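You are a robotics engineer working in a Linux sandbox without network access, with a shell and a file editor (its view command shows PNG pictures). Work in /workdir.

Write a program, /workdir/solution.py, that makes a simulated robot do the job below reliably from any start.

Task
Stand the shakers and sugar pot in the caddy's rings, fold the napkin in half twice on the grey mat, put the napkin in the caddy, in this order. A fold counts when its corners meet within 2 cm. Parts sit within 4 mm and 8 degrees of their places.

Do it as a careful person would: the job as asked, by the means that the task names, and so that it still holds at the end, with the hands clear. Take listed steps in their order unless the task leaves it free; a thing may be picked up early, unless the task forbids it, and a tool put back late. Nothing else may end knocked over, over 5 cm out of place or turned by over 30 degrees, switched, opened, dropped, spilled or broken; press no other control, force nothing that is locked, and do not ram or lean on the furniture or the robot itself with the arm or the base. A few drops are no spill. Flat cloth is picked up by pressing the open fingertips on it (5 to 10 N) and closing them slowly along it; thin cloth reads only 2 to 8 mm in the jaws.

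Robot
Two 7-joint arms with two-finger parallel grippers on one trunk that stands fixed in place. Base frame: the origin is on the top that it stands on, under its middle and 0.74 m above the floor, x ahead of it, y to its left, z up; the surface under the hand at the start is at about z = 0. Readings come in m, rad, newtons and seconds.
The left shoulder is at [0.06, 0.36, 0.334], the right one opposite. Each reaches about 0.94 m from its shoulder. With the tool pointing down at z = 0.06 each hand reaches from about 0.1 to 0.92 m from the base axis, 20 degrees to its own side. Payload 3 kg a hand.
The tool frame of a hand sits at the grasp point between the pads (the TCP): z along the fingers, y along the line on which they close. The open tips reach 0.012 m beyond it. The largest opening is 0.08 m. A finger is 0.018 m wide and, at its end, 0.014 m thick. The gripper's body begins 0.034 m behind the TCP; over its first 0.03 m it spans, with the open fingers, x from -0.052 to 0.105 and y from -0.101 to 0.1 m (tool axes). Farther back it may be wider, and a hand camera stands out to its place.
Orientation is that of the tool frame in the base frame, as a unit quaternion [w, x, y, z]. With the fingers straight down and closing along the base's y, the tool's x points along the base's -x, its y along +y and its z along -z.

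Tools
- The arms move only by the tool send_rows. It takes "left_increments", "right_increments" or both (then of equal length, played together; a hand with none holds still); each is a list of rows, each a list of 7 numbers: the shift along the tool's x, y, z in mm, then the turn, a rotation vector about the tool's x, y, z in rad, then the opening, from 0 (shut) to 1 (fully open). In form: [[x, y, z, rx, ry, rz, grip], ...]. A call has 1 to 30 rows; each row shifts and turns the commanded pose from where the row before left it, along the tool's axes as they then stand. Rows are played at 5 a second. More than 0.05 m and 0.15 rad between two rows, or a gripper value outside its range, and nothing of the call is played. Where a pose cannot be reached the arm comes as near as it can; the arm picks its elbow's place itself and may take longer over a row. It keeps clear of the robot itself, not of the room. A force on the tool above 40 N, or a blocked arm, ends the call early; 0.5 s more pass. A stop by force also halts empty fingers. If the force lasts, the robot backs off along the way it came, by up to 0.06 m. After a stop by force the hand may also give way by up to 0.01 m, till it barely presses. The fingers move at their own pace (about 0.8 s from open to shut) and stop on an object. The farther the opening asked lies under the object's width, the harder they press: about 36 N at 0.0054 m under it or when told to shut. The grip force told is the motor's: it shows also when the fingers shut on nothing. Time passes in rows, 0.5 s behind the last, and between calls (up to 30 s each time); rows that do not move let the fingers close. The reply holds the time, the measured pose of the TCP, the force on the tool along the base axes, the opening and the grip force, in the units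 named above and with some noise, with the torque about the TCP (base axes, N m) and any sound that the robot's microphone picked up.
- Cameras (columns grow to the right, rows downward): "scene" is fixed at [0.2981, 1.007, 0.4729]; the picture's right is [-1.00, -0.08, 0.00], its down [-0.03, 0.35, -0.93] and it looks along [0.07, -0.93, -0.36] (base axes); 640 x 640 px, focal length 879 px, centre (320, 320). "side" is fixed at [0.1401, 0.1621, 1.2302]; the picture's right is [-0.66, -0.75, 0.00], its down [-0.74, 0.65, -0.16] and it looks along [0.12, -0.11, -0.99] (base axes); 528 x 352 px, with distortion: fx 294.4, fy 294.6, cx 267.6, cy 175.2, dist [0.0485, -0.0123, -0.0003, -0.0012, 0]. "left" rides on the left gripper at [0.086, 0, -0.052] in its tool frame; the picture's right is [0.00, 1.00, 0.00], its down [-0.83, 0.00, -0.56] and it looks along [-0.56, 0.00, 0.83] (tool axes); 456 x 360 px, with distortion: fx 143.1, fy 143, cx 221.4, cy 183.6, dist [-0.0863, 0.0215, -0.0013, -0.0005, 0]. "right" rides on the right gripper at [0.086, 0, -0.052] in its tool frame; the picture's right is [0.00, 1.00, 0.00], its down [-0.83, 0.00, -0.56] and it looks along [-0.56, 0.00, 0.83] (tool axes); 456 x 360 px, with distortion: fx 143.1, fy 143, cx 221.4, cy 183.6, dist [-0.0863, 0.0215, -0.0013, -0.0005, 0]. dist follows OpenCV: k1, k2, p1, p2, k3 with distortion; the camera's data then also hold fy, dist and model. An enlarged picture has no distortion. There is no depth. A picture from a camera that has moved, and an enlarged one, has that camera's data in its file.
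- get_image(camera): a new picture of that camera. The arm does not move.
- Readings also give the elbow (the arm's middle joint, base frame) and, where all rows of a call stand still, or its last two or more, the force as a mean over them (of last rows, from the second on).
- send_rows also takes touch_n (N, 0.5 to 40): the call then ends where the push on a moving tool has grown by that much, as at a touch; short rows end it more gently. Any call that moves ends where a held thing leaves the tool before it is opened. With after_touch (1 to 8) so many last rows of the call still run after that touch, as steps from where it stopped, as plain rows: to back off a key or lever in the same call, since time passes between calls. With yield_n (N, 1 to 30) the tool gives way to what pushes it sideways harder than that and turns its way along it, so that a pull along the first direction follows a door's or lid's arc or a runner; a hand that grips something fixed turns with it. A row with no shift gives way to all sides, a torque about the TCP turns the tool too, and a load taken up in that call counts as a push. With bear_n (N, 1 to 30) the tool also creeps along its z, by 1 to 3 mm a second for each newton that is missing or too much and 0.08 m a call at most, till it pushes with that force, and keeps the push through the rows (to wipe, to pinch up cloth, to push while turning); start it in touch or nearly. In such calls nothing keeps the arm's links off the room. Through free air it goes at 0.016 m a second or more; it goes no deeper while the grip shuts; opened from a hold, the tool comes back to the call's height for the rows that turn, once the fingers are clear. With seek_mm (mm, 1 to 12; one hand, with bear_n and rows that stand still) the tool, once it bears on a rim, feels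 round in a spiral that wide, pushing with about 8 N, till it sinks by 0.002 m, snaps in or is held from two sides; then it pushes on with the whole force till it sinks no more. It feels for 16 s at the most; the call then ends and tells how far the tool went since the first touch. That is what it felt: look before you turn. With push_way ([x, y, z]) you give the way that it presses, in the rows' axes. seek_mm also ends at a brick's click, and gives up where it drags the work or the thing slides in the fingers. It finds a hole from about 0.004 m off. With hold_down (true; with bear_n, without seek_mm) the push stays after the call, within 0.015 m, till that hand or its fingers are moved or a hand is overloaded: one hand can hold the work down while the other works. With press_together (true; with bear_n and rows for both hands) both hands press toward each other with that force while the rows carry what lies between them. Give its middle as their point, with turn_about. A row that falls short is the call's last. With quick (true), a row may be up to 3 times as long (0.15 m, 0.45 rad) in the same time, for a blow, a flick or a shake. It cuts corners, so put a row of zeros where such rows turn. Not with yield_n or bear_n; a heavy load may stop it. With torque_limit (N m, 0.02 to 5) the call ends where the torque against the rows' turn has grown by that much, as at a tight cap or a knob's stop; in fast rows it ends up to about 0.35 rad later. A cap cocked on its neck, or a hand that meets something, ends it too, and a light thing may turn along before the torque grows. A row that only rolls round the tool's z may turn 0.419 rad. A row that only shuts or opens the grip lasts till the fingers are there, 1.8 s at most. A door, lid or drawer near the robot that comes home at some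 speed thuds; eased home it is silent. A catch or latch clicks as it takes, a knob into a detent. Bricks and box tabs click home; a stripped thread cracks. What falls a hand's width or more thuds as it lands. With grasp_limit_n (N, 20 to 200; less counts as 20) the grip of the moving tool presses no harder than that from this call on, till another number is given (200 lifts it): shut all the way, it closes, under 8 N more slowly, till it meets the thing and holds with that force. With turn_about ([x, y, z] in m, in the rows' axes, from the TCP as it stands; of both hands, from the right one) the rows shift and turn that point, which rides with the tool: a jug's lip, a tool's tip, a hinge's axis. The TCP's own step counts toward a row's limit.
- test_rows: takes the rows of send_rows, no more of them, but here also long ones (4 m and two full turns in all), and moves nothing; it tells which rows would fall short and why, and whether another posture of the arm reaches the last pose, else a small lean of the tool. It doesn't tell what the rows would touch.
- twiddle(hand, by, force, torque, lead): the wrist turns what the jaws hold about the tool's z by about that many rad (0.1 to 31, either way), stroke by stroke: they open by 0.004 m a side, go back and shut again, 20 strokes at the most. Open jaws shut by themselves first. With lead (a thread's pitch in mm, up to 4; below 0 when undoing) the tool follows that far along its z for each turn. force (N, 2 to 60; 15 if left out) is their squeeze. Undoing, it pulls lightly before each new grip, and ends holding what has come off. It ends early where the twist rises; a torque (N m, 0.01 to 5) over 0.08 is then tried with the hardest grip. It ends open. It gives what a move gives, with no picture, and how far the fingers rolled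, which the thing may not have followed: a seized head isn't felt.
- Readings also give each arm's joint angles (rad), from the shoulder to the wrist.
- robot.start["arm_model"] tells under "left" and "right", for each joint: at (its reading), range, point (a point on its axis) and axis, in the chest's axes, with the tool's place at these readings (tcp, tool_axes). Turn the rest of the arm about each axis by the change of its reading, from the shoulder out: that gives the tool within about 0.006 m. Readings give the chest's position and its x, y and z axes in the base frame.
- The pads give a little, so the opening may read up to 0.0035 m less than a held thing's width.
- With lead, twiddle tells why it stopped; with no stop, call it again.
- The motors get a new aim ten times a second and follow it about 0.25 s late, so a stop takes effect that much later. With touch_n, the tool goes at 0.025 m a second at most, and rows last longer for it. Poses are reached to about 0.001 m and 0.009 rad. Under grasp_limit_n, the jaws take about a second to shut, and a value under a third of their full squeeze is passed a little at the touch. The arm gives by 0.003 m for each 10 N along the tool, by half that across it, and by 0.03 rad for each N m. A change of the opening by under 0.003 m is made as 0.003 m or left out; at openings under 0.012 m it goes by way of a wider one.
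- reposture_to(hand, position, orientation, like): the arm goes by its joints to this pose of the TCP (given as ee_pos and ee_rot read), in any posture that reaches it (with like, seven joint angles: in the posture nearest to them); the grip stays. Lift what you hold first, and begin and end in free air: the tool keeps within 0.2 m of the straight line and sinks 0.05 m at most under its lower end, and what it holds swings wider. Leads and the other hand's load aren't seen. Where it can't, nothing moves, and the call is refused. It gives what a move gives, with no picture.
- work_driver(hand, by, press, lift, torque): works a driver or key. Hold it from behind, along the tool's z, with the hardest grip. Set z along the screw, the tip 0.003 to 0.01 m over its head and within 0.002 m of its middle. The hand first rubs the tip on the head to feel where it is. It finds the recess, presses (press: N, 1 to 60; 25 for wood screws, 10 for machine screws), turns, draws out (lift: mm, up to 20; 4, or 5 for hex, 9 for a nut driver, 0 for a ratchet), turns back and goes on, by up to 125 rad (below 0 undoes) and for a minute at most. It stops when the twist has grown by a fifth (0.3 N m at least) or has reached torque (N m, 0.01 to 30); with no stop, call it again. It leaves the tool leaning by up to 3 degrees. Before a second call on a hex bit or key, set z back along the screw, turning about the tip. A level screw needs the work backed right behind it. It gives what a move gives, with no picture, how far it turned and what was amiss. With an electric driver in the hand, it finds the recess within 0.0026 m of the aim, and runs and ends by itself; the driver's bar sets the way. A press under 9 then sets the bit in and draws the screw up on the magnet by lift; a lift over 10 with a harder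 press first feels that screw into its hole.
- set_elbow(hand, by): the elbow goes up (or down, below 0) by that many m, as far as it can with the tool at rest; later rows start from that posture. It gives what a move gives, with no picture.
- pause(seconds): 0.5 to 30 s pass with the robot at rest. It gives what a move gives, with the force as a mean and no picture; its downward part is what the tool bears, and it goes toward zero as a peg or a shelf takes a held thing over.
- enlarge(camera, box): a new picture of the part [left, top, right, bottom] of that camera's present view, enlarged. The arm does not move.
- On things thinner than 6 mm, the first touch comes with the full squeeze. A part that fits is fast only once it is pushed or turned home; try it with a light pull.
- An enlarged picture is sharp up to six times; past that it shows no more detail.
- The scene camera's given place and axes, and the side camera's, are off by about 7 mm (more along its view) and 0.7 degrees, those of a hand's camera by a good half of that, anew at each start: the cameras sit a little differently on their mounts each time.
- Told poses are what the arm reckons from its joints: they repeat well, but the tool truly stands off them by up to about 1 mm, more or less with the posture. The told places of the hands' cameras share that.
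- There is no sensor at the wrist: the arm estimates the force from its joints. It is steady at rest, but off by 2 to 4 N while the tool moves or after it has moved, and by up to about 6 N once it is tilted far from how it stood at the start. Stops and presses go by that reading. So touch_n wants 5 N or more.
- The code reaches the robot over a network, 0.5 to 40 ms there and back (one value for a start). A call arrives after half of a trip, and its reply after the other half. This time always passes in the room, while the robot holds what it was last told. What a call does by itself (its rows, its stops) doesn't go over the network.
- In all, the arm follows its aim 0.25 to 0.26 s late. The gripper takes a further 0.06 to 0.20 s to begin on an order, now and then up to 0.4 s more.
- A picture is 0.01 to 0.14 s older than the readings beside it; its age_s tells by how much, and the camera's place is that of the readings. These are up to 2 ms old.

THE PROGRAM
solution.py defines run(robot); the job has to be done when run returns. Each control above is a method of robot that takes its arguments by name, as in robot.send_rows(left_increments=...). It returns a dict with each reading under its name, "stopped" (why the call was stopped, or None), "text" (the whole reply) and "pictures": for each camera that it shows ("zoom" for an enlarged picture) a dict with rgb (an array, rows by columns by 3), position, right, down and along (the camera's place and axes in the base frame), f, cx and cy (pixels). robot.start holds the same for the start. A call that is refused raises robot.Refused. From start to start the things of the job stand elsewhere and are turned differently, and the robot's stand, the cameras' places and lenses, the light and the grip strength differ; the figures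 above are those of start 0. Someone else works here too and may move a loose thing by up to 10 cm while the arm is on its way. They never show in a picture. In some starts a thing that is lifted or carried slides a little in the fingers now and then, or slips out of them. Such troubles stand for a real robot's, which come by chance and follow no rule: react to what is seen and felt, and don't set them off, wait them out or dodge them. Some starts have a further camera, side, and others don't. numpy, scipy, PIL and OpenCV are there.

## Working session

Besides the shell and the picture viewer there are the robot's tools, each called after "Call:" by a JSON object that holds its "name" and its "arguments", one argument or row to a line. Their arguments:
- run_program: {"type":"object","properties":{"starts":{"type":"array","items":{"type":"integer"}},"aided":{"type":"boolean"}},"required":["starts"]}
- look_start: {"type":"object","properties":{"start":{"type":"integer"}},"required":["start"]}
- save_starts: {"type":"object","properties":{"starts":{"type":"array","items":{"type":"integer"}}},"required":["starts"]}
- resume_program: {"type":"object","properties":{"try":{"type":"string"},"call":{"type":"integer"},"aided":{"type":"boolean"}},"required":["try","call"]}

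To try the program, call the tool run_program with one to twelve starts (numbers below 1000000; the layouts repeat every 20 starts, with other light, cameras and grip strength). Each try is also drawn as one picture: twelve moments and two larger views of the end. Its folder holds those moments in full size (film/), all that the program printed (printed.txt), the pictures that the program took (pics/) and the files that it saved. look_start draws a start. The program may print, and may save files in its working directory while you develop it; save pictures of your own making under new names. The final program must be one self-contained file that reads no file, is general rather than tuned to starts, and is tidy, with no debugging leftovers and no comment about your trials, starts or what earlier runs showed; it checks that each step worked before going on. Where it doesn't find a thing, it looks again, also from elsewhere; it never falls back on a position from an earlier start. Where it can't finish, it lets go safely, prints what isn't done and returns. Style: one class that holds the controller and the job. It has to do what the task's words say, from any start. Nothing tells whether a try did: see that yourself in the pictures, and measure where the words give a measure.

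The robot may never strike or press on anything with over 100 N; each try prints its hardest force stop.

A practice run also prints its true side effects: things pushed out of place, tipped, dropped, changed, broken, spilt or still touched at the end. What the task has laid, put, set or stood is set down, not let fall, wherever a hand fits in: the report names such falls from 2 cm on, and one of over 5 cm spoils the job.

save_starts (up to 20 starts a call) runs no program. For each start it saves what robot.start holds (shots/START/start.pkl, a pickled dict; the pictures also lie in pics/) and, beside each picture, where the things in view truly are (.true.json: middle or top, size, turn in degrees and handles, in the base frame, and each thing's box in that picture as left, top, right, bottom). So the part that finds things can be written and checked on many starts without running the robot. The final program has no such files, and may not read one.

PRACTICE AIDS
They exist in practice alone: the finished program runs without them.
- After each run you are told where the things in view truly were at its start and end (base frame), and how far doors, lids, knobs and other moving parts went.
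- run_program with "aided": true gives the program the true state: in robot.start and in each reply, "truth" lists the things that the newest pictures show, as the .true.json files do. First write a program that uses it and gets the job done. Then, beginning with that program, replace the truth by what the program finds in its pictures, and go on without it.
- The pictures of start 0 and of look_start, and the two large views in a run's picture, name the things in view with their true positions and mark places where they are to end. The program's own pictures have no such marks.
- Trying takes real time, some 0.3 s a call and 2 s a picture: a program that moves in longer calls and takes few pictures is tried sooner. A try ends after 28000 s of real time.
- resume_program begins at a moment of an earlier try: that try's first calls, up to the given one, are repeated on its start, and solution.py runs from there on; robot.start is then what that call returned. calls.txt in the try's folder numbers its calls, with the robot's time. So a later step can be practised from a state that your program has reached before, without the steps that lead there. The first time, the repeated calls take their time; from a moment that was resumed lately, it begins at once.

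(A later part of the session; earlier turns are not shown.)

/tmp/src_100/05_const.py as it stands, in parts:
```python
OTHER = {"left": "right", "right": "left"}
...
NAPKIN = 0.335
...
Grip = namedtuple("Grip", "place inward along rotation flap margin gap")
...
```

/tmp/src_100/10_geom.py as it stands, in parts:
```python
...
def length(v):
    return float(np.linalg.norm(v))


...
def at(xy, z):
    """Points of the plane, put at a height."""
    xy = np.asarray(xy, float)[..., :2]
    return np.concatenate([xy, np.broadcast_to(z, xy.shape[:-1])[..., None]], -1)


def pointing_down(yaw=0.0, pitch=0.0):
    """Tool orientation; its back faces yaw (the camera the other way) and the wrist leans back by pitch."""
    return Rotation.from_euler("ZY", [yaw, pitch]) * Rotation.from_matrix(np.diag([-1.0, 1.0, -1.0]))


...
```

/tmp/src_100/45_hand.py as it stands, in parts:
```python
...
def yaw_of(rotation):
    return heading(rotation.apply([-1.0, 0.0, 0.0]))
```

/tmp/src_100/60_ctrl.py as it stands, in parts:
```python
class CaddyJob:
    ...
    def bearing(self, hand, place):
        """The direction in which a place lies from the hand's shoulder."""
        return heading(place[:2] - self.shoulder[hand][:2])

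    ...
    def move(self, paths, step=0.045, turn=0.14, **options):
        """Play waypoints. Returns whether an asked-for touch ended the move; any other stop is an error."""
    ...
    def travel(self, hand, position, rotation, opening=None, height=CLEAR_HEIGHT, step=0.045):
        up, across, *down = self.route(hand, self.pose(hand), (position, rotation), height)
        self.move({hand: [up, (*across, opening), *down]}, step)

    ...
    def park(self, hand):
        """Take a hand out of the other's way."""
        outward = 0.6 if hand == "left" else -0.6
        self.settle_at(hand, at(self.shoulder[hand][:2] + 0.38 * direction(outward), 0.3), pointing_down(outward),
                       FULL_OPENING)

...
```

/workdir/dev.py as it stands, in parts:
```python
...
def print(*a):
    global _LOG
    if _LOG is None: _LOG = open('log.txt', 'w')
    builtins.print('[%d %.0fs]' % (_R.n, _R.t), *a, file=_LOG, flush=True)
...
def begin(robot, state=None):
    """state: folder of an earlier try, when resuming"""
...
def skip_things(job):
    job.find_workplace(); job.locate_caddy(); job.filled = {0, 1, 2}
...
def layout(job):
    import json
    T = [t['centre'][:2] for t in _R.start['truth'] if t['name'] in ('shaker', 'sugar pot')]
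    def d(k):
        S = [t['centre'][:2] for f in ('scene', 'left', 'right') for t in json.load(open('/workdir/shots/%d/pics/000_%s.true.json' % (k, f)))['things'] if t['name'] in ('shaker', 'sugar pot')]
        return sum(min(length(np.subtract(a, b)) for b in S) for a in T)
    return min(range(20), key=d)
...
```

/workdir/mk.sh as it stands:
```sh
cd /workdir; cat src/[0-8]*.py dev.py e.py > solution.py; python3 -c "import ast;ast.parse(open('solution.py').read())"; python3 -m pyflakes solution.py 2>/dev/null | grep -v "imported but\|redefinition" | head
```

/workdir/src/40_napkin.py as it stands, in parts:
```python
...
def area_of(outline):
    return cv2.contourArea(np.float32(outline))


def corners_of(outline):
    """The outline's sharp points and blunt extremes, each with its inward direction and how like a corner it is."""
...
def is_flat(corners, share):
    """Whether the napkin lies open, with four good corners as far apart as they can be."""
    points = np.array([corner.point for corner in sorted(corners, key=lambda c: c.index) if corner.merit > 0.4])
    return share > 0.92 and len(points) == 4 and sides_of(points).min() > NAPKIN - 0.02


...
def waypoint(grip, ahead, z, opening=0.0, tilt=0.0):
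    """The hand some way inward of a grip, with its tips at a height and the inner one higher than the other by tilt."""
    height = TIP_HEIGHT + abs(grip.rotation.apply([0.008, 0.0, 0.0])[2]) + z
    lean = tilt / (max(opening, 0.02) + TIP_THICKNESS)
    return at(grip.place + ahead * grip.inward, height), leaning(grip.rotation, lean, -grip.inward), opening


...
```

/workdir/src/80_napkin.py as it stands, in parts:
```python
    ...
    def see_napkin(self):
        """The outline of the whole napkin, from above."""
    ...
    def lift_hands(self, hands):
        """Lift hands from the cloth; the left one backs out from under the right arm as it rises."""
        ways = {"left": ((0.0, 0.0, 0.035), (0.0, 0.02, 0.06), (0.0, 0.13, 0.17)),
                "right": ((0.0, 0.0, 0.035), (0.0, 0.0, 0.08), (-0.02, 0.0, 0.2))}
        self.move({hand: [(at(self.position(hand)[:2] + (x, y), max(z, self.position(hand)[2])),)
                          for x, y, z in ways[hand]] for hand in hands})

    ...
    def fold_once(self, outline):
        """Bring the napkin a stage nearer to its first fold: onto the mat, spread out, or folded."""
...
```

View /workdir/v/m.png

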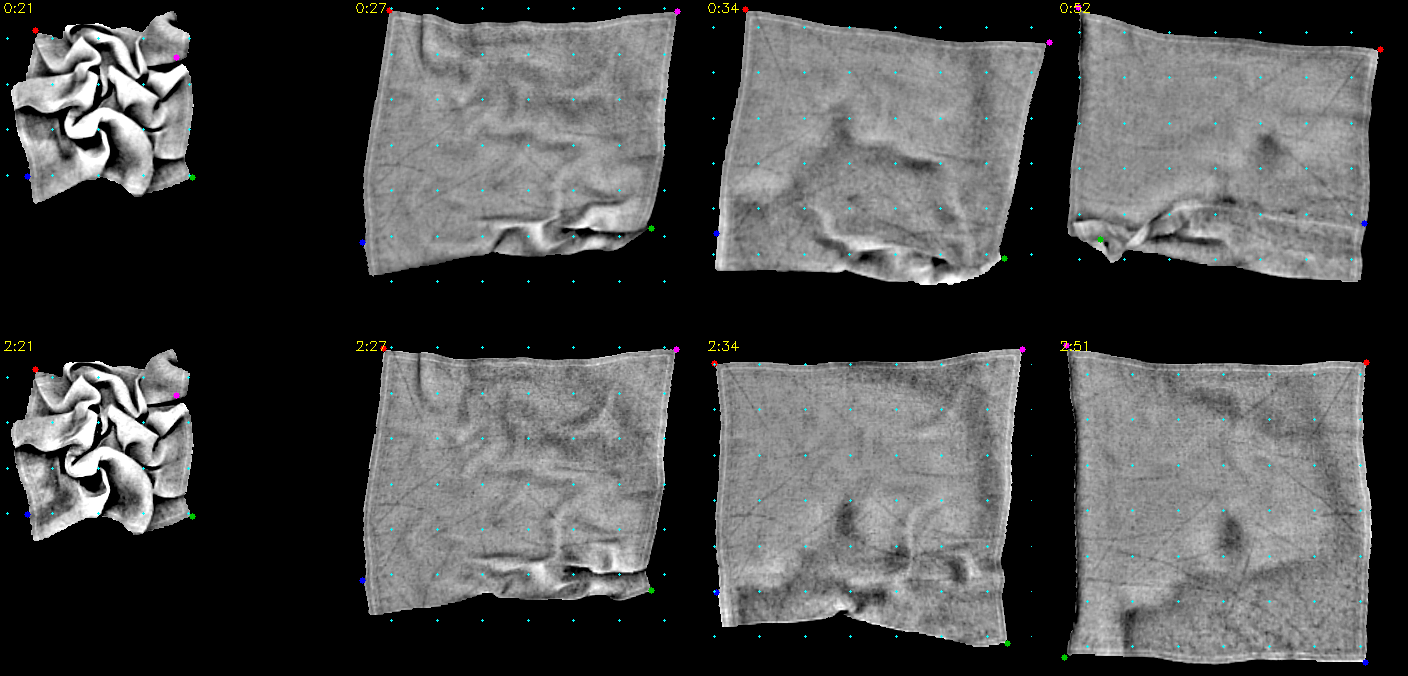

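```bash
cd /workdir; cp e.py e106.py; head -8 e106.py > e.py; cat >> e.py <<'E'
def slide(self, hand, pick, via):
    corners = corners_of(self.see_napkin())
    c = min(corners, key=lambda c: length(c.point - pick))
    yaw = {"right": 0.0, "left": 0.0}[hand]
    g = Grip(c.point + .025 * c.inward, c.inward, None, pointing_down(self.bearing(hand, c.point) if hand == "right" else -1.2, 0), 0, 0, 0)
    self.park(OTHER[hand]); self.travel(hand, at(g.place, .07), g.rotation, 0.0)
    self.move({hand: [waypoint(g, 0.0, z) for z in (0.04, 0.02, 0.008, 0.003, 0.0005, 0.0005)]})
    self.move({hand: [waypoint(g._replace(place=np.array(p), rotation=pointing_down(yaw_of(g.rotation) + a)), 0.0, 0.0005) for *p, a in via]}, 0.02)
    self.lift_hands([hand]); self.napkin = np.array([.4, -.22])
@guarded
def run(robot):
    job = begin(robot); k = [0, 2, 3, 4, 5, 6, 7, 8, 9, 10, 11, 12].index(layout(job))
    V = [("right", (.19, .03), ((.25, -.03, 0), (.38, -.14, 0), (.52, -.40, 0))),
         ("right", (.19, .03), ((.25, -.03, .3), (.38, -.14, .8), (.52, -.40, 1.0))),
         ("right", (.19, .03), ((.22, -.03, 0), (.33, -.12, .4), (.42, -.3, .8), (.55, -.41, 1.2))),
         ("left", (.38, .03), ((.42, -.1, 0), (.42, -.22, -.3), (.28, -.34, -.8)))]
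    print("VAR", k % 4)
    skip_things(job); slide(job, *V[k % 4])
    for _ in range(4):
        o = job.see_napkin()
        if is_flat(corners_of(o), area_of(o) / NAPKIN ** 2): print("FLAT"); break
        job.fold_once(o)
E
sh mk.sh
```

```text
(no output)
```

Call:
{"name": "run_program", "arguments": {
  "starts": [0,2,3,4,5,6,7,8],
  "aided": true
}}

```text
start 0: the program ran to its end; ended at 72 s after 37 calls; force stops 1, the hardest at 45 N; side effects: tee pile was pushed out of place; tee pile is still touched; picture: runs/107_start0/film.png
truly, at the start (base frame, m): shaker middle [0.137, 0.21, 0.037], turned 102.0 degrees; shaker middle [0.464, 0.287, 0.037], turned 108.0 degrees; sugar pot middle [0.249, 0.316, 0.037], turned 91.0 degrees; napkin middle [0.276, 0.108, 0.014], its own corners [[0.219, 0.187, 0.001], [0.19, 0.031, 0.001], [0.351, 0.022, 0.001], [0.353, 0.205, 0.001]], 30% lying open; grey mat top [0.4, -0.285, 0.0], turned 90.0 degrees; caddy top [0.575, 0.125, 0.005], turned 90.0 degrees; caddy middle [0.544, 0.125, 0.013], turned 90.0 degrees
truly, at the end (base frame, m): shaker middle [0.137, 0.21, 0.037], turned 102.0 degrees; shaker middle [0.464, 0.287, 0.037], turned 108.0 degrees; sugar pot middle [0.249, 0.316, 0.037], turned 91.0 degrees; napkin middle [0.513, -0.466, 0.012], its own corners [[0.321, -0.419, 0.001], [0.48, -0.618, 0.0], [0.552, -0.463, 0.001], [0.509, -0.374, 0.001]], 40% lying open; grey mat top [0.4, -0.285, 0.0], turned 90.0 degrees; caddy top [0.575, 0.125, 0.005], turned 90.0 degrees; folded purple t-shirt middle [0.553, -0.672, 0.057], turned -86.0 degrees; folded purple t-shirt middle [0.564, -0.727, 0.01], turned -88.0 degrees; folded purple t-shirt middle [0.563, -0.754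, 0.031], turned -85.0 degrees; pink t-shirt middle [0.287, -0.716, 0.033], its own corners (two of the hem, then the upper outer ends) [[0.271, -0.763, 0.001], [0.274, -0.698, 0.001], [0.27, -0.63, 0.001], [0.326, -0.78, 0.001]], the middle of its top edge [0.284, -0.672, 0.04], 18% lying open
EXC RuntimeError: stopped in row 7 (right hand): the force on the tool passed its limit at 45 N (the readings are

start 2: the program ran to its end; ended at 110 s after 54 calls; force stops 0; side effects: none; picture: runs/107_start2/film.png
truly, at the start (base frame, m): shaker middle [0.093, 0.122, 0.037], turned 121.0 degrees; shaker middle [0.362, 0.236, 0.037], turned 91.0 degrees; sugar pot middle [0.284, 0.255, 0.037], turned 125.0 degrees; napkin middle [0.276, 0.108, 0.014], its own corners [[0.219, 0.187, 0.001], [0.19, 0.031, 0.001], [0.351, 0.022, 0.001], [0.353, 0.205, 0.001]], 30% lying open; grey mat top [0.4, -0.285, 0.0], turned 90.0 degrees; caddy top [0.575, 0.125, 0.005], turned 90.0 degrees; caddy middle [0.544, 0.125, 0.013], turned 90.0 degrees
truly, at the end (base frame, m): shaker middle [0.093, 0.122, 0.037], turned 121.0 degrees; shaker middle [0.362, 0.236, 0.037], turned 91.0 degrees; sugar pot middle [0.284, 0.255, 0.037], turned 125.0 degrees; napkin middle [0.512, -0.369, 0.011], its own corners [[0.31, -0.44, 0.001], [0.514, -0.454, 0.001], [0.593, -0.321, 0.001], [0.481, -0.329, 0.001]], 39% lying open; grey mat top [0.4, -0.285, 0.0], turned 90.0 degrees; caddy top [0.575, 0.125, 0.005], turned 90.0 degrees; folded purple t-shirt middle [0.554, -0.664, 0.052], turned -75.0 degrees; folded purple t-shirt middle [0.545, -0.697, 0.031], turned -88.0 degrees; folded purple t-shirt middle [0.549, -0.695, 0.01], turned -91.0 degrees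; pink t-shirt middle [0.287, -0.716, 0.033], its own corners (two of the hem, then the upper outer ends) [[0.271, -0.763, 0.001], [0.274, -0.698, 0.001], [0.27, -0.63, 0.001], [0.326, -0.78, 0.001]], the middle of its top edge [0.284, -0.672, 0.04], 18% lying open

start 3: the program ran to its end; ended at 65 s after 32 calls; force stops 0; side effects: none; picture: runs/107_start3/film.png
truly, at the start (base frame, m): shaker middle [0.132, 0.166, 0.037], turned 78.0 degrees; shaker middle [0.346, 0.255, 0.037], turned 122.0 degrees; sugar pot middle [0.369, 0.358, 0.037], turned 122.0 degrees; napkin middle [0.276, 0.108, 0.014], its own corners [[0.219, 0.187, 0.001], [0.19, 0.031, 0.001], [0.351, 0.022, 0.001], [0.353, 0.205, 0.001]], 30% lying open; grey mat top [0.4, -0.285, 0.0], turned 90.0 degrees; caddy top [0.575, 0.125, 0.005], turned 90.0 degrees; caddy middle [0.544, 0.125, 0.013], turned 90.0 degrees
truly, at the end (base frame, m): shaker middle [0.132, 0.166, 0.037], turned 78.0 degrees; shaker middle [0.346, 0.255, 0.037], turned 122.0 degrees; sugar pot middle [0.369, 0.358, 0.037], turned 122.0 degrees; napkin middle [0.447, -0.267, 0.01], its own corners [[0.301, -0.364, 0.001], [0.549, -0.431, 0.001], [0.499, -0.25, 0.001], [0.324, -0.08, 0.001]], 61% lying open; grey mat top [0.4, -0.285, 0.0], turned 90.0 degrees; caddy top [0.575, 0.125, 0.005], turned 90.0 degrees; pink t-shirt middle [0.287, -0.716, 0.033], its own corners (two of the hem, then the upper outer ends) [[0.271, -0.763, 0.001], [0.274, -0.698, 0.001], [0.27, -0.63, 0.001], [0.326, -0.78, 0.001]], the middle of its top edge [0.284, -0.672, 0.04], 18% lying open; folded purple t-shirt middle [0.541, -0.694, 0.052], turned -90.0 degrees; folded purple t-shirt middle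 [0.547, -0.7, 0.031], turned -89.0 degrees; folded purple t-shirt middle [0.55, -0.695, 0.01], turned -91.0 degrees
EXC RuntimeError: an arm fell short of its aim

start 4: the program ran to its end; ended at 73 s after 35 calls; force stops 0; side effects: none; picture: runs/107_start4/film.png
truly, at the start (base frame, m): shaker middle [0.144, 0.21, 0.037], turned 123.0 degrees; shaker middle [0.272, 0.238, 0.037], turned 83.0 degrees; sugar pot middle [0.324, 0.335, 0.037], turned 128.0 degrees; napkin middle [0.276, 0.108, 0.014], its own corners [[0.219, 0.187, 0.001], [0.19, 0.031, 0.001], [0.351, 0.022, 0.001], [0.353, 0.205, 0.001]], 30% lying open; grey mat top [0.4, -0.285, 0.0], turned 90.0 degrees; caddy top [0.575, 0.125, 0.005], turned 90.0 degrees; caddy middle [0.544, 0.125, 0.013], turned 90.0 degrees
truly, at the end (base frame, m): shaker middle [0.144, 0.21, 0.037], turned 123.0 degrees; shaker middle [0.272, 0.238, 0.037], turned 83.0 degrees; sugar pot middle [0.324, 0.335, 0.037], turned 128.0 degrees; napkin middle [0.304, -0.119, 0.003], its own corners [[0.28, 0.127, 0.001], [0.078, -0.148, 0.001], [0.277, -0.306, 0.001], [0.52, -0.102, 0.001]], 87% lying open; grey mat top [0.4, -0.285, 0.0], turned 90.0 degrees; caddy top [0.575, 0.125, 0.005], turned 90.0 degrees; caddy middle [0.544, 0.125, 0.013], turned 90.0 degrees
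EXC RuntimeError: an arm fell short of its aim

start 5: the program ran to its end; ended at 111 s after 53 calls; force stops 0; side effects: tee pile was pushed out of place; picture: runs/107_start5/film.png
truly, at the start (base frame, m): shaker middle [0.239, 0.242, 0.037], turned 112.0 degrees; shaker middle [0.349, 0.246, 0.037], turned 105.0 degrees; sugar pot middle [0.331, 0.344, 0.037], turned 70.0 degrees; napkin middle [0.276, 0.108, 0.014], its own corners [[0.219, 0.187, 0.001], [0.19, 0.031, 0.001], [0.351, 0.022, 0.001], [0.353, 0.205, 0.001]], 30% lying open; grey mat top [0.4, -0.285, 0.0], turned 90.0 degrees; caddy top [0.575, 0.125, 0.005], turned 90.0 degrees; caddy middle [0.544, 0.125, 0.013], turned 90.0 degrees
truly, at the end (base frame, m): shaker middle [0.239, 0.242, 0.037], turned 112.0 degrees; shaker middle [0.349, 0.246, 0.037], turned 105.0 degrees; sugar pot middle [0.331, 0.344, 0.037], turned 70.0 degrees; napkin middle [0.456, -0.403, 0.013], its own corners [[0.261, -0.388, 0.002], [0.496, -0.478, 0.001], [0.502, -0.383, 0.001], [0.46, -0.387, 0.001]], 36% lying open; grey mat top [0.4, -0.285, 0.0], turned 90.0 degrees; caddy top [0.575, 0.125, 0.005], turned 90.0 degrees; folded purple t-shirt middle [0.5, -0.572, 0.031], turned -84.0 degrees; folded purple t-shirt middle [0.463, -0.603, 0.052], turned -80.0 degrees; folded purple t-shirt middle [0.508, -0.565, 0.01], turned -87.0 degrees; pink t-shirt middle [0.287, -0.716, 0.033], its own corners (two of the hem, then the upper outer ends) [[0.271, -0.763, 0.001], [0.274, -0.698, 0.001], [0.27, -0.63, 0.001], [0.326, -0.78, 0.001]], the middle of its top edge [0.284, -0.672, 0.04], 18% lying open

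start 6: the program ran to its end; ended at 81 s after 41 calls; force stops 0; side effects: spring napkin is still touched; picture: runs/107_start6/film.png
truly, at the start (base frame, m): shaker middle [0.125, 0.162, 0.037], turned 93.0 degrees; shaker middle [0.314, 0.233, 0.037], turned 103.0 degrees; sugar pot middle [0.402, 0.348, 0.037], turned 111.0 degrees; napkin middle [0.276, 0.108, 0.014], its own corners [[0.219, 0.187, 0.001], [0.19, 0.031, 0.001], [0.351, 0.022, 0.001], [0.353, 0.205, 0.001]], 30% lying open; grey mat top [0.4, -0.285, 0.0], turned 90.0 degrees; caddy top [0.575, 0.125, 0.005], turned 90.0 degrees; caddy middle [0.544, 0.125, 0.013], turned 90.0 degrees
truly, at the end (base frame, m): shaker middle [0.125, 0.162, 0.037], turned 93.0 degrees; shaker middle [0.314, 0.233, 0.037], turned 103.0 degrees; sugar pot middle [0.402, 0.348, 0.037], turned 111.0 degrees; napkin middle [0.437, -0.359, 0.009], its own corners [[0.278, -0.315, 0.001], [0.421, -0.532, 0.001], [0.489, -0.416, 0.001], [0.488, -0.149, 0.001]], 59% lying open; grey mat top [0.4, -0.285, 0.0], turned 90.0 degrees; caddy top [0.575, 0.125, 0.005], turned 90.0 degrees; caddy middle [0.544, 0.125, 0.013], turned 90.0 degrees
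EXC RuntimeError: an arm fell short of its aim

start 7: the program ran to its end; ended at 117 s after 62 calls; force stops 0; side effects: none; picture: runs/107_start7/film.png
truly, at the start (base frame, m): shaker middle [0.125, 0.198, 0.037], turned 65.0 degrees; shaker middle [0.417, 0.291, 0.037], turned 123.0 degrees; sugar pot middle [0.284, 0.267, 0.037], turned 100.0 degrees; napkin middle [0.276, 0.108, 0.014], its own corners [[0.219, 0.187, 0.001], [0.19, 0.031, 0.001], [0.351, 0.022, 0.001], [0.353, 0.205, 0.001]], 30% lying open; grey mat top [0.4, -0.285, 0.0], turned 90.0 degrees; caddy top [0.575, 0.125, 0.005], turned 90.0 degrees; caddy middle [0.544, 0.125, 0.013], turned 90.0 degrees
truly, at the end (base frame, m): shaker middle [0.125, 0.198, 0.037], turned 65.0 degrees; shaker middle [0.417, 0.291, 0.037], turned 123.0 degrees; sugar pot middle [0.284, 0.267, 0.037], turned 100.0 degrees; napkin middle [0.46, -0.471, 0.01], its own corners [[0.278, -0.366, 0.001], [0.388, -0.609, 0.001], [0.506, -0.518, 0.001], [0.531, -0.362, 0.001]], 48% lying open; grey mat top [0.4, -0.285, 0.0], turned 90.0 degrees; caddy top [0.575, 0.125, 0.005], turned 90.0 degrees; folded purple t-shirt middle [0.541, -0.694, 0.052], turned -90.0 degrees; folded purple t-shirt middle [0.547, -0.7, 0.031], turned -89.0 degrees; folded purple t-shirt middle [0.55, -0.695, 0.01], turned -91.0 degrees; pink t-shirt middle [0.287, -0.716, 0.033], its own corners (two of the hem, then the upper outer ends) [[0.271, -0.763, 0.001], [0.274, -0.698, 0.001], [0.27, -0.63, 0.001], [0.326, -0.78, 0.001]], the middle of its top edge [0.284, -0.672, 0.04], 18% lying open

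start 8: the program ran to its end; ended at 117 s after 54 calls; force stops 0; side effects: none; picture: runs/107_start8/film.png
truly, at the start (base frame, m): shaker middle [0.129, 0.158, 0.037], turned 82.0 degrees; shaker middle [0.294, 0.255, 0.037], turned 126.0 degrees; sugar pot middle [0.411, 0.356, 0.037], turned 107.0 degrees; napkin middle [0.276, 0.108, 0.014], its own corners [[0.219, 0.187, 0.001], [0.19, 0.031, 0.001], [0.351, 0.022, 0.001], [0.353, 0.205, 0.001]], 30% lying open; grey mat top [0.4, -0.285, 0.0], turned 90.0 degrees; caddy top [0.575, 0.125, 0.005], turned 90.0 degrees; caddy middle [0.544, 0.125, 0.013], turned 90.0 degrees
truly, at the end (base frame, m): shaker middle [0.129, 0.158, 0.037], turned 82.0 degrees; shaker middle [0.294, 0.255, 0.037], turned 126.0 degrees; sugar pot middle [0.411, 0.356, 0.037], turned 107.0 degrees; napkin middle [0.431, -0.215, 0.002], its own corners [[0.603, -0.386, 0.001], [0.274, -0.376, 0.013], [0.264, -0.047, 0.001], [0.6, -0.058, 0.001]], 97% lying open; grey mat top [0.4, -0.285, 0.0], turned 90.0 degrees; caddy top [0.575, 0.125, 0.005], turned 90.0 degrees
```

```bash
cd /workdir; grep -c "K seen0" runs/107*/log.txt; grep -l FLAT runs/107*/log.txt; python3 ov.py 8 0.0022 seen0:1,seen0:2 '107*'
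```

```text
runs/107_start0/log.txt:3
runs/107_start2/log.txt:5
runs/107_start3/log.txt:2
runs/107_start4/log.txt:2
runs/107_start5/log.txt:5
runs/107_start6/log.txt:3
runs/107_start7/log.txt:5
runs/107_start8/log.txt:4
runs/107_start8/log.txtTraceback (most recent call last):
  File "/workdir/ov.py", line 11, in <module>
    n=[int(re.match(r'\[(\d+)',l).group(1)) for l in L[:idx[int(k)]] if '   pic ' in l][-int(back)]
                                                        ~~~^^^^^^^^
IndexError: list index out of range
```

```bash
cd /workdir; python3 ov.py 4 0.0016 seen0:1 '107*'
```

```text
(no output)
```

View /workdir/v/m.png

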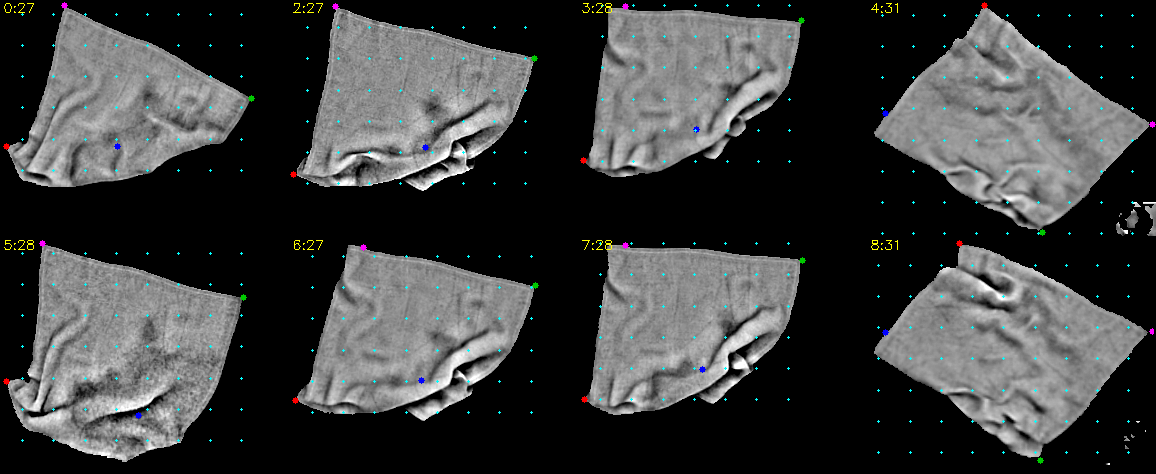

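```bash
cd /workdir; python3 - <<'E'
s=open('e.py').read()
i=s.index('    V = [')
s=s[:i]+'''    V = [("right", ((.40, -.1, 0), (.43, -.25, 0), (.45, -.42, 0))),
         ("right", ((.40, -.1, 0), (.56, -.28, 0), (.57, -.33, 0), (.44, -.42, -.3))),
         ("right", ((.58, -.22, 0), (.45, -.42, -.3))),
         ("right", ((.39, -.12, 0), (.42, -.25, 0), (.52, -.415, 0))),
         ("left", ((.38, -.1, 0), (.36, -.34, -.3))),
         ("left", ((.40, -.1, 0), (.48, -.22, 0), (.34, -.33, -.5)))][k // 2]
    print("VAR", k // 2)
    skip_things(job); slide(job, V[0], (.38, .03), V[1])
    job.drag_onto_mat = lambda c: 1 / 0
    for _ in range(3):
        o = job.see_napkin()
        if is_flat(corners_of(o), area_of(o) / NAPKIN ** 2): print("FLAT"); break
        if _ < 2: job.fold_once(o)
'''
open('e.py','w').write(s)
E
sh mk.sh
```

```text
(no output)
```

Call:
{"name": "run_program", "arguments": {
  "starts": [0,2,3,4,5,6,7,8,9,10,11,12],
  "aided": true
}}

```text
start 0: the program ran to its end; ended at 96 s after 45 calls; force stops 1, the hardest at 40 N; side effects: spring napkin is still touched; picture: runs/108_start0/film.png
truly, at the start (base frame, m): shaker middle [0.137, 0.21, 0.037], turned 102.0 degrees; shaker middle [0.464, 0.287, 0.037], turned 108.0 degrees; sugar pot middle [0.249, 0.316, 0.037], turned 91.0 degrees; napkin middle [0.276, 0.108, 0.014], its own corners [[0.219, 0.187, 0.001], [0.19, 0.031, 0.001], [0.351, 0.022, 0.001], [0.353, 0.205, 0.001]], 30% lying open; grey mat top [0.4, -0.285, 0.0], turned 90.0 degrees; caddy top [0.575, 0.125, 0.005], turned 90.0 degrees; caddy middle [0.544, 0.125, 0.013], turned 90.0 degrees
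truly, at the end (base frame, m): shaker middle [0.137, 0.21, 0.037], turned 102.0 degrees; shaker middle [0.464, 0.287, 0.037], turned 108.0 degrees; sugar pot middle [0.249, 0.316, 0.037], turned 91.0 degrees; napkin middle [0.457, -0.212, 0.01], its own corners [[0.27, -0.315, 0.05], [0.299, -0.049, 0.001], [0.631, -0.061, 0.001], [0.611, -0.326, 0.038]], 82% lying open; grey mat top [0.4, -0.285, 0.0], turned 90.0 degrees; caddy top [0.575, 0.125, 0.005], turned 90.0 degrees; folded purple t-shirt middle [0.541, -0.694, 0.052], turned -90.0 degrees; folded purple t-shirt middle [0.55, -0.695, 0.01], turned -91.0 degrees; folded purple t-shirt middle [0.547, -0.7, 0.031], turned -89.0 degrees; pink t-shirt middle [0.287, -0.716, 0.033], its own corners (two of the hem, then the upper outer ends) [[0.271, -0.763, 0.001], [0.274, -0.698, 0.001], [0.27, -0.63, 0.001], [0.326, -0.78, 0.001]], the middle of its top edge [0.284, -0.672, 0.04], 18% lying open
EXC RuntimeError: an arm fell short of its aim

start 2: the program ran to its end; ended at 89 s after 42 calls; force stops 0; side effects: spring napkin is still touched; picture: runs/108_start2/film.png
truly, at the start (base frame, m): shaker middle [0.093, 0.122, 0.037], turned 121.0 degrees; shaker middle [0.362, 0.236, 0.037], turned 91.0 degrees; sugar pot middle [0.284, 0.255, 0.037], turned 125.0 degrees; napkin middle [0.276, 0.108, 0.014], its own corners [[0.219, 0.187, 0.001], [0.19, 0.031, 0.001], [0.351, 0.022, 0.001], [0.353, 0.205, 0.001]], 30% lying open; grey mat top [0.4, -0.285, 0.0], turned 90.0 degrees; caddy top [0.575, 0.125, 0.005], turned 90.0 degrees; caddy middle [0.544, 0.125, 0.013], turned 90.0 degrees
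truly, at the end (base frame, m): shaker middle [0.093, 0.122, 0.037], turned 121.0 degrees; shaker middle [0.362, 0.236, 0.037], turned 91.0 degrees; sugar pot middle [0.284, 0.255, 0.037], turned 125.0 degrees; napkin middle [0.45, -0.191, 0.009], its own corners [[0.269, -0.313, 0.047], [0.282, -0.034, 0.001], [0.616, -0.026, 0.001], [0.612, -0.323, 0.037]], 88% lying open; grey mat top [0.4, -0.285, 0.0], turned 90.0 degrees; caddy top [0.575, 0.125, 0.005], turned 90.0 degrees; folded purple t-shirt middle [0.541, -0.694, 0.052], turned -90.0 degrees; folded purple t-shirt middle [0.55, -0.695, 0.01], turned -91.0 degrees; folded purple t-shirt middle [0.547, -0.7, 0.031], turned -89.0 degrees; pink t-shirt middle [0.287, -0.716, 0.033], its own corners (two of the hem, then the upper outer ends) [[0.271, -0.763, 0.001], [0.274, -0.698, 0.001], [0.27, -0.63, 0.001], [0.326, -0.78, 0.001]], the middle of its top edge [0.284, -0.672, 0.04], 18% lying open
EXC RuntimeError: an arm fell short of its aim

start 3: the program ran to its end; ended at 69 s after 36 calls; force stops 0; side effects: none; picture: runs/108_start3/film.png
truly, at the start (base frame, m): shaker middle [0.132, 0.166, 0.037], turned 78.0 degrees; shaker middle [0.346, 0.255, 0.037], turned 122.0 degrees; sugar pot middle [0.369, 0.358, 0.037], turned 122.0 degrees; napkin middle [0.276, 0.108, 0.014], its own corners [[0.219, 0.187, 0.001], [0.19, 0.031, 0.001], [0.351, 0.022, 0.001], [0.353, 0.205, 0.001]], 30% lying open; grey mat top [0.4, -0.285, 0.0], turned 90.0 degrees; caddy top [0.575, 0.125, 0.005], turned 90.0 degrees; caddy middle [0.544, 0.125, 0.013], turned 90.0 degrees
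truly, at the end (base frame, m): shaker middle [0.132, 0.166, 0.037], turned 78.0 degrees; shaker middle [0.346, 0.255, 0.037], turned 122.0 degrees; sugar pot middle [0.369, 0.358, 0.037], turned 122.0 degrees; napkin middle [0.458, -0.227, 0.003], its own corners [[0.401, 0.005, 0.003], [0.245, -0.295, 0.001], [0.452, -0.414, 0.001], [0.582, -0.136, 0.001]], 79% lying open; grey mat top [0.4, -0.285, 0.0], turned 90.0 degrees; caddy top [0.575, 0.125, 0.005], turned 90.0 degrees
EXC ZeroDivisionError: division by zero

start 4: the program ran to its end; ended at 106 s after 52 calls; force stops 0; side effects: none; picture: runs/108_start4/film.png
truly, at the start (base frame, m): shaker middle [0.144, 0.21, 0.037], turned 123.0 degrees; shaker middle [0.272, 0.238, 0.037], turned 83.0 degrees; sugar pot middle [0.324, 0.335, 0.037], turned 128.0 degrees; napkin middle [0.276, 0.108, 0.014], its own corners [[0.219, 0.187, 0.001], [0.19, 0.031, 0.001], [0.351, 0.022, 0.001], [0.353, 0.205, 0.001]], 30% lying open; grey mat top [0.4, -0.285, 0.0], turned 90.0 degrees; caddy top [0.575, 0.125, 0.005], turned 90.0 degrees; caddy middle [0.544, 0.125, 0.013], turned 90.0 degrees
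truly, at the end (base frame, m): shaker middle [0.144, 0.21, 0.037], turned 123.0 degrees; shaker middle [0.272, 0.238, 0.037], turned 83.0 degrees; sugar pot middle [0.324, 0.335, 0.037], turned 128.0 degrees; napkin middle [0.449, -0.21, 0.002], its own corners [[0.268, -0.374, 0.01], [0.287, -0.046, 0.001], [0.618, -0.046, 0.001], [0.6, -0.375, 0.012]], 95% lying open; grey mat top [0.4, -0.285, 0.0], turned 90.0 degrees; caddy top [0.575, 0.125, 0.005], turned 90.0 degrees

start 5: the program ran to its end; ended at 111 s after 52 calls; force stops 0; side effects: none; picture: runs/108_start5/film.png
truly, at the start (base frame, m): shaker middle [0.239, 0.242, 0.037], turned 112.0 degrees; shaker middle [0.349, 0.246, 0.037], turned 105.0 degrees; sugar pot middle [0.331, 0.344, 0.037], turned 70.0 degrees; napkin middle [0.276, 0.108, 0.014], its own corners [[0.219, 0.187, 0.001], [0.19, 0.031, 0.001], [0.351, 0.022, 0.001], [0.353, 0.205, 0.001]], 30% lying open; grey mat top [0.4, -0.285, 0.0], turned 90.0 degrees; caddy top [0.575, 0.125, 0.005], turned 90.0 degrees; caddy middle [0.544, 0.125, 0.013], turned 90.0 degrees
truly, at the end (base frame, m): shaker middle [0.239, 0.242, 0.037], turned 112.0 degrees; shaker middle [0.349, 0.246, 0.037], turned 105.0 degrees; sugar pot middle [0.331, 0.344, 0.037], turned 70.0 degrees; napkin middle [0.419, -0.315, 0.003], its own corners [[0.217, -0.189, 0.001], [0.556, -0.145, 0.001], [0.605, -0.389, 0.001], [0.281, -0.345, 0.006]], 75% lying open; grey mat top [0.4, -0.285, 0.0], turned 90.0 degrees; caddy top [0.575, 0.125, 0.005], turned 90.0 degrees

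start 6: the program ran to its end; ended at 112 s after 52 calls; force stops 0; side effects: none; picture: runs/108_start6/film.png
truly, at the start (base frame, m): shaker middle [0.125, 0.162, 0.037], turned 93.0 degrees; shaker middle [0.314, 0.233, 0.037], turned 103.0 degrees; sugar pot middle [0.402, 0.348, 0.037], turned 111.0 degrees; napkin middle [0.276, 0.108, 0.014], its own corners [[0.219, 0.187, 0.001], [0.19, 0.031, 0.001], [0.351, 0.022, 0.001], [0.353, 0.205, 0.001]], 30% lying open; grey mat top [0.4, -0.285, 0.0], turned 90.0 degrees; caddy top [0.575, 0.125, 0.005], turned 90.0 degrees; caddy middle [0.544, 0.125, 0.013], turned 90.0 degrees
truly, at the end (base frame, m): shaker middle [0.125, 0.162, 0.037], turned 93.0 degrees; shaker middle [0.314, 0.233, 0.037], turned 103.0 degrees; sugar pot middle [0.402, 0.348, 0.037], turned 111.0 degrees; napkin middle [0.416, -0.303, 0.002], its own corners [[0.203, -0.201, 0.001], [0.532, -0.117, 0.001], [0.607, -0.337, 0.002], [0.277, -0.364, 0.003]], 77% lying open; grey mat top [0.4, -0.285, 0.0], turned 90.0 degrees; caddy top [0.575, 0.125, 0.005], turned 90.0 degrees

start 7: the program ran to its end; ended at 107 s after 51 calls; force stops 0; side effects: none; picture: runs/108_start7/film.png
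truly, at the start (base frame, m): shaker middle [0.125, 0.198, 0.037], turned 65.0 degrees; shaker middle [0.417, 0.291, 0.037], turned 123.0 degrees; sugar pot middle [0.284, 0.267, 0.037], turned 100.0 degrees; napkin middle [0.276, 0.108, 0.014], its own corners [[0.219, 0.187, 0.001], [0.19, 0.031, 0.001], [0.351, 0.022, 0.001], [0.353, 0.205, 0.001]], 30% lying open; grey mat top [0.4, -0.285, 0.0], turned 90.0 degrees; caddy top [0.575, 0.125, 0.005], turned 90.0 degrees; caddy middle [0.544, 0.125, 0.013], turned 90.0 degrees
truly, at the end (base frame, m): shaker middle [0.125, 0.198, 0.037], turned 65.0 degrees; shaker middle [0.417, 0.291, 0.037], turned 123.0 degrees; sugar pot middle [0.284, 0.267, 0.037], turned 100.0 degrees; napkin middle [0.454, -0.207, 0.002], its own corners [[0.274, -0.37, 0.012], [0.29, -0.041, 0.001], [0.624, -0.043, 0.001], [0.61, -0.371, 0.012]], 98% lying open; grey mat top [0.4, -0.285, 0.0], turned 90.0 degrees; caddy top [0.575, 0.125, 0.005], turned 90.0 degrees

start 8: the program ran to its end; ended at 103 s after 51 calls; force stops 0; side effects: none; picture: runs/108_start8/film.png
truly, at the start (base frame, m): shaker middle [0.129, 0.158, 0.037], turned 82.0 degrees; shaker middle [0.294, 0.255, 0.037], turned 126.0 degrees; sugar pot middle [0.411, 0.356, 0.037], turned 107.0 degrees; napkin middle [0.276, 0.108, 0.014], its own corners [[0.219, 0.187, 0.001], [0.19, 0.031, 0.001], [0.351, 0.022, 0.001], [0.353, 0.205, 0.001]], 30% lying open; grey mat top [0.4, -0.285, 0.0], turned 90.0 degrees; caddy top [0.575, 0.125, 0.005], turned 90.0 degrees; caddy middle [0.544, 0.125, 0.013], turned 90.0 degrees
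truly, at the end (base frame, m): shaker middle [0.129, 0.158, 0.037], turned 82.0 degrees; shaker middle [0.294, 0.255, 0.037], turned 126.0 degrees; sugar pot middle [0.411, 0.356, 0.037], turned 107.0 degrees; napkin middle [0.449, -0.209, 0.002], its own corners [[0.271, -0.373, 0.012], [0.286, -0.044, 0.001], [0.618, -0.043, 0.001], [0.608, -0.372, 0.012]], 97% lying open; grey mat top [0.4, -0.285, 0.0], turned 90.0 degrees; caddy top [0.575, 0.125, 0.005], turned 90.0 degrees

start 9: the program ran to its end; ended at 60 s after 29 calls; force stops 0; side effects: none; picture: runs/108_start9/film.png
truly, at the start (base frame, m): shaker middle [0.17, 0.244, 0.037], turned 77.0 degrees; shaker middle [0.234, 0.257, 0.037], turned 87.0 degrees; sugar pot middle [0.266, 0.326, 0.037], turned 115.0 degrees; napkin middle [0.276, 0.108, 0.014], its own corners [[0.219, 0.187, 0.001], [0.19, 0.031, 0.001], [0.351, 0.022, 0.001], [0.353, 0.205, 0.001]], 30% lying open; grey mat top [0.4, -0.285, 0.0], turned 90.0 degrees; caddy top [0.575, 0.125, 0.005], turned 90.0 degrees; caddy middle [0.544, 0.125, 0.013], turned 90.0 degrees
truly, at the end (base frame, m): shaker middle [0.17, 0.244, 0.037], turned 77.0 degrees; shaker middle [0.234, 0.257, 0.037], turned 87.0 degrees; sugar pot middle [0.266, 0.326, 0.037], turned 115.0 degrees; napkin middle [0.306, -0.17, 0.006], its own corners [[0.196, 0.037, 0.005], [0.163, -0.252, 0.001], [0.34, -0.355, 0.001], [0.454, -0.065, 0.001]], 71% lying open; grey mat top [0.4, -0.285, 0.0], turned 90.0 degrees; caddy top [0.575, 0.125, 0.005], turned 90.0 degrees
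EXC ZeroDivisionError: division by zero

start 10: the program ran to its end; ended at 60 s after 29 calls; force stops 0; side effects: none; picture: runs/108_start10/film.png
truly, at the start (base frame, m): shaker middle [0.123, 0.161, 0.037], turned 78.0 degrees; shaker middle [0.363, 0.246, 0.037], turned 99.0 degrees; sugar pot middle [0.377, 0.341, 0.037], turned 104.0 degrees; napkin middle [0.276, 0.108, 0.014], its own corners [[0.219, 0.187, 0.001], [0.19, 0.031, 0.001], [0.351, 0.022, 0.001], [0.353, 0.205, 0.001]], 30% lying open; grey mat top [0.4, -0.285, 0.0], turned 90.0 degrees; caddy top [0.575, 0.125, 0.005], turned 90.0 degrees; caddy middle [0.544, 0.125, 0.013], turned 90.0 degrees
truly, at the end (base frame, m): shaker middle [0.123, 0.161, 0.037], turned 78.0 degrees; shaker middle [0.363, 0.246, 0.037], turned 99.0 degrees; sugar pot middle [0.377, 0.341, 0.037], turned 104.0 degrees; napkin middle [0.303, -0.167, 0.006], its own corners [[0.195, 0.041, 0.006], [0.155, -0.234, 0.001], [0.34, -0.353, 0.001], [0.455, -0.063, 0.001]], 72% lying open; grey mat top [0.4, -0.285, 0.0], turned 90.0 degrees; caddy top [0.575, 0.125, 0.005], turned 90.0 degrees
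EXC ZeroDivisionError: division by zero

start 11: the program ran to its end; ended at 61 s after 29 calls; force stops 0; side effects: none; picture: runs/108_start11/film.png
truly, at the start (base frame, m): shaker middle [0.244, 0.311, 0.037], turned 69.0 degrees; shaker middle [0.311, 0.247, 0.037], turned 105.0 degrees; sugar pot middle [0.321, 0.332, 0.037], turned 118.0 degrees; napkin middle [0.276, 0.108, 0.014], its own corners [[0.219, 0.187, 0.001], [0.19, 0.031, 0.001], [0.351, 0.022, 0.001], [0.353, 0.205, 0.001]], 30% lying open; grey mat top [0.4, -0.285, 0.0], turned 90.0 degrees; caddy top [0.575, 0.125, 0.005], turned 90.0 degrees; caddy middle [0.544, 0.125, 0.013], turned 90.0 degrees
truly, at the end (base frame, m): shaker middle [0.244, 0.311, 0.037], turned 69.0 degrees; shaker middle [0.311, 0.247, 0.037], turned 105.0 degrees; sugar pot middle [0.321, 0.332, 0.037], turned 118.0 degrees; napkin middle [0.31, -0.152, 0.005], its own corners [[0.228, 0.071, 0.006], [0.148, -0.25, 0.001], [0.32, -0.346, 0.001], [0.442, -0.043, 0.002]], 74% lying open; grey mat top [0.4, -0.285, 0.0], turned 90.0 degrees; caddy top [0.575, 0.125, 0.005], turned 90.0 degrees
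EXC ZeroDivisionError: division by zero

start 12: the program ran to its end; ended at 62 s after 30 calls; force stops 0; side effects: none; picture: runs/108_start12/film.png
truly, at the start (base frame, m): shaker middle [0.131, 0.253, 0.037], turned 100.0 degrees; shaker middle [0.294, 0.264, 0.037], turned 99.0 degrees; sugar pot middle [0.385, 0.342, 0.037], turned 108.0 degrees; napkin middle [0.276, 0.108, 0.014], its own corners [[0.219, 0.187, 0.001], [0.19, 0.031, 0.001], [0.351, 0.022, 0.001], [0.353, 0.205, 0.001]], 30% lying open; grey mat top [0.4, -0.285, 0.0], turned 90.0 degrees; caddy top [0.575, 0.125, 0.005], turned 90.0 degrees; caddy middle [0.544, 0.125, 0.013], turned 90.0 degrees
truly, at the end (base frame, m): shaker middle [0.131, 0.253, 0.037], turned 100.0 degrees; shaker middle [0.294, 0.264, 0.037], turned 99.0 degrees; sugar pot middle [0.385, 0.342, 0.037], turned 108.0 degrees; napkin middle [0.31, -0.152, 0.004], its own corners [[0.228, 0.073, 0.006], [0.147, -0.258, 0.001], [0.322, -0.344, 0.001], [0.441, -0.043, 0.002]], 75% lying open; grey mat top [0.4, -0.285, 0.0], turned 90.0 degrees; caddy top [0.575, 0.125, 0.005], turned 90.0 degrees
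EXC ZeroDivisionError: division by zero
```

```bash
cd /workdir; for d in $(ls -dv runs/108*); do echo $d $(grep -c "K seen0" $d/log.txt) $(grep -c FLAT $d/log.txt) $(grep -c "w stretch" $d/log.txt); done; python3 ov.py 4 0.0016 seen0:1 '108*'
```

```text
runs/108_start0 3 0 1
runs/108_start2 3 0 1
runs/108_start3 3 0 1
runs/108_start4 4 1 1
runs/108_start5 4 0 1
runs/108_start6 4 0 1
runs/108_start7 4 1 1
runs/108_start8 4 1 1
runs/108_start9 2 0 0
runs/108_start10 2 0 0
runs/108_start11 2 0 0
runs/108_start12 2 0 0
```

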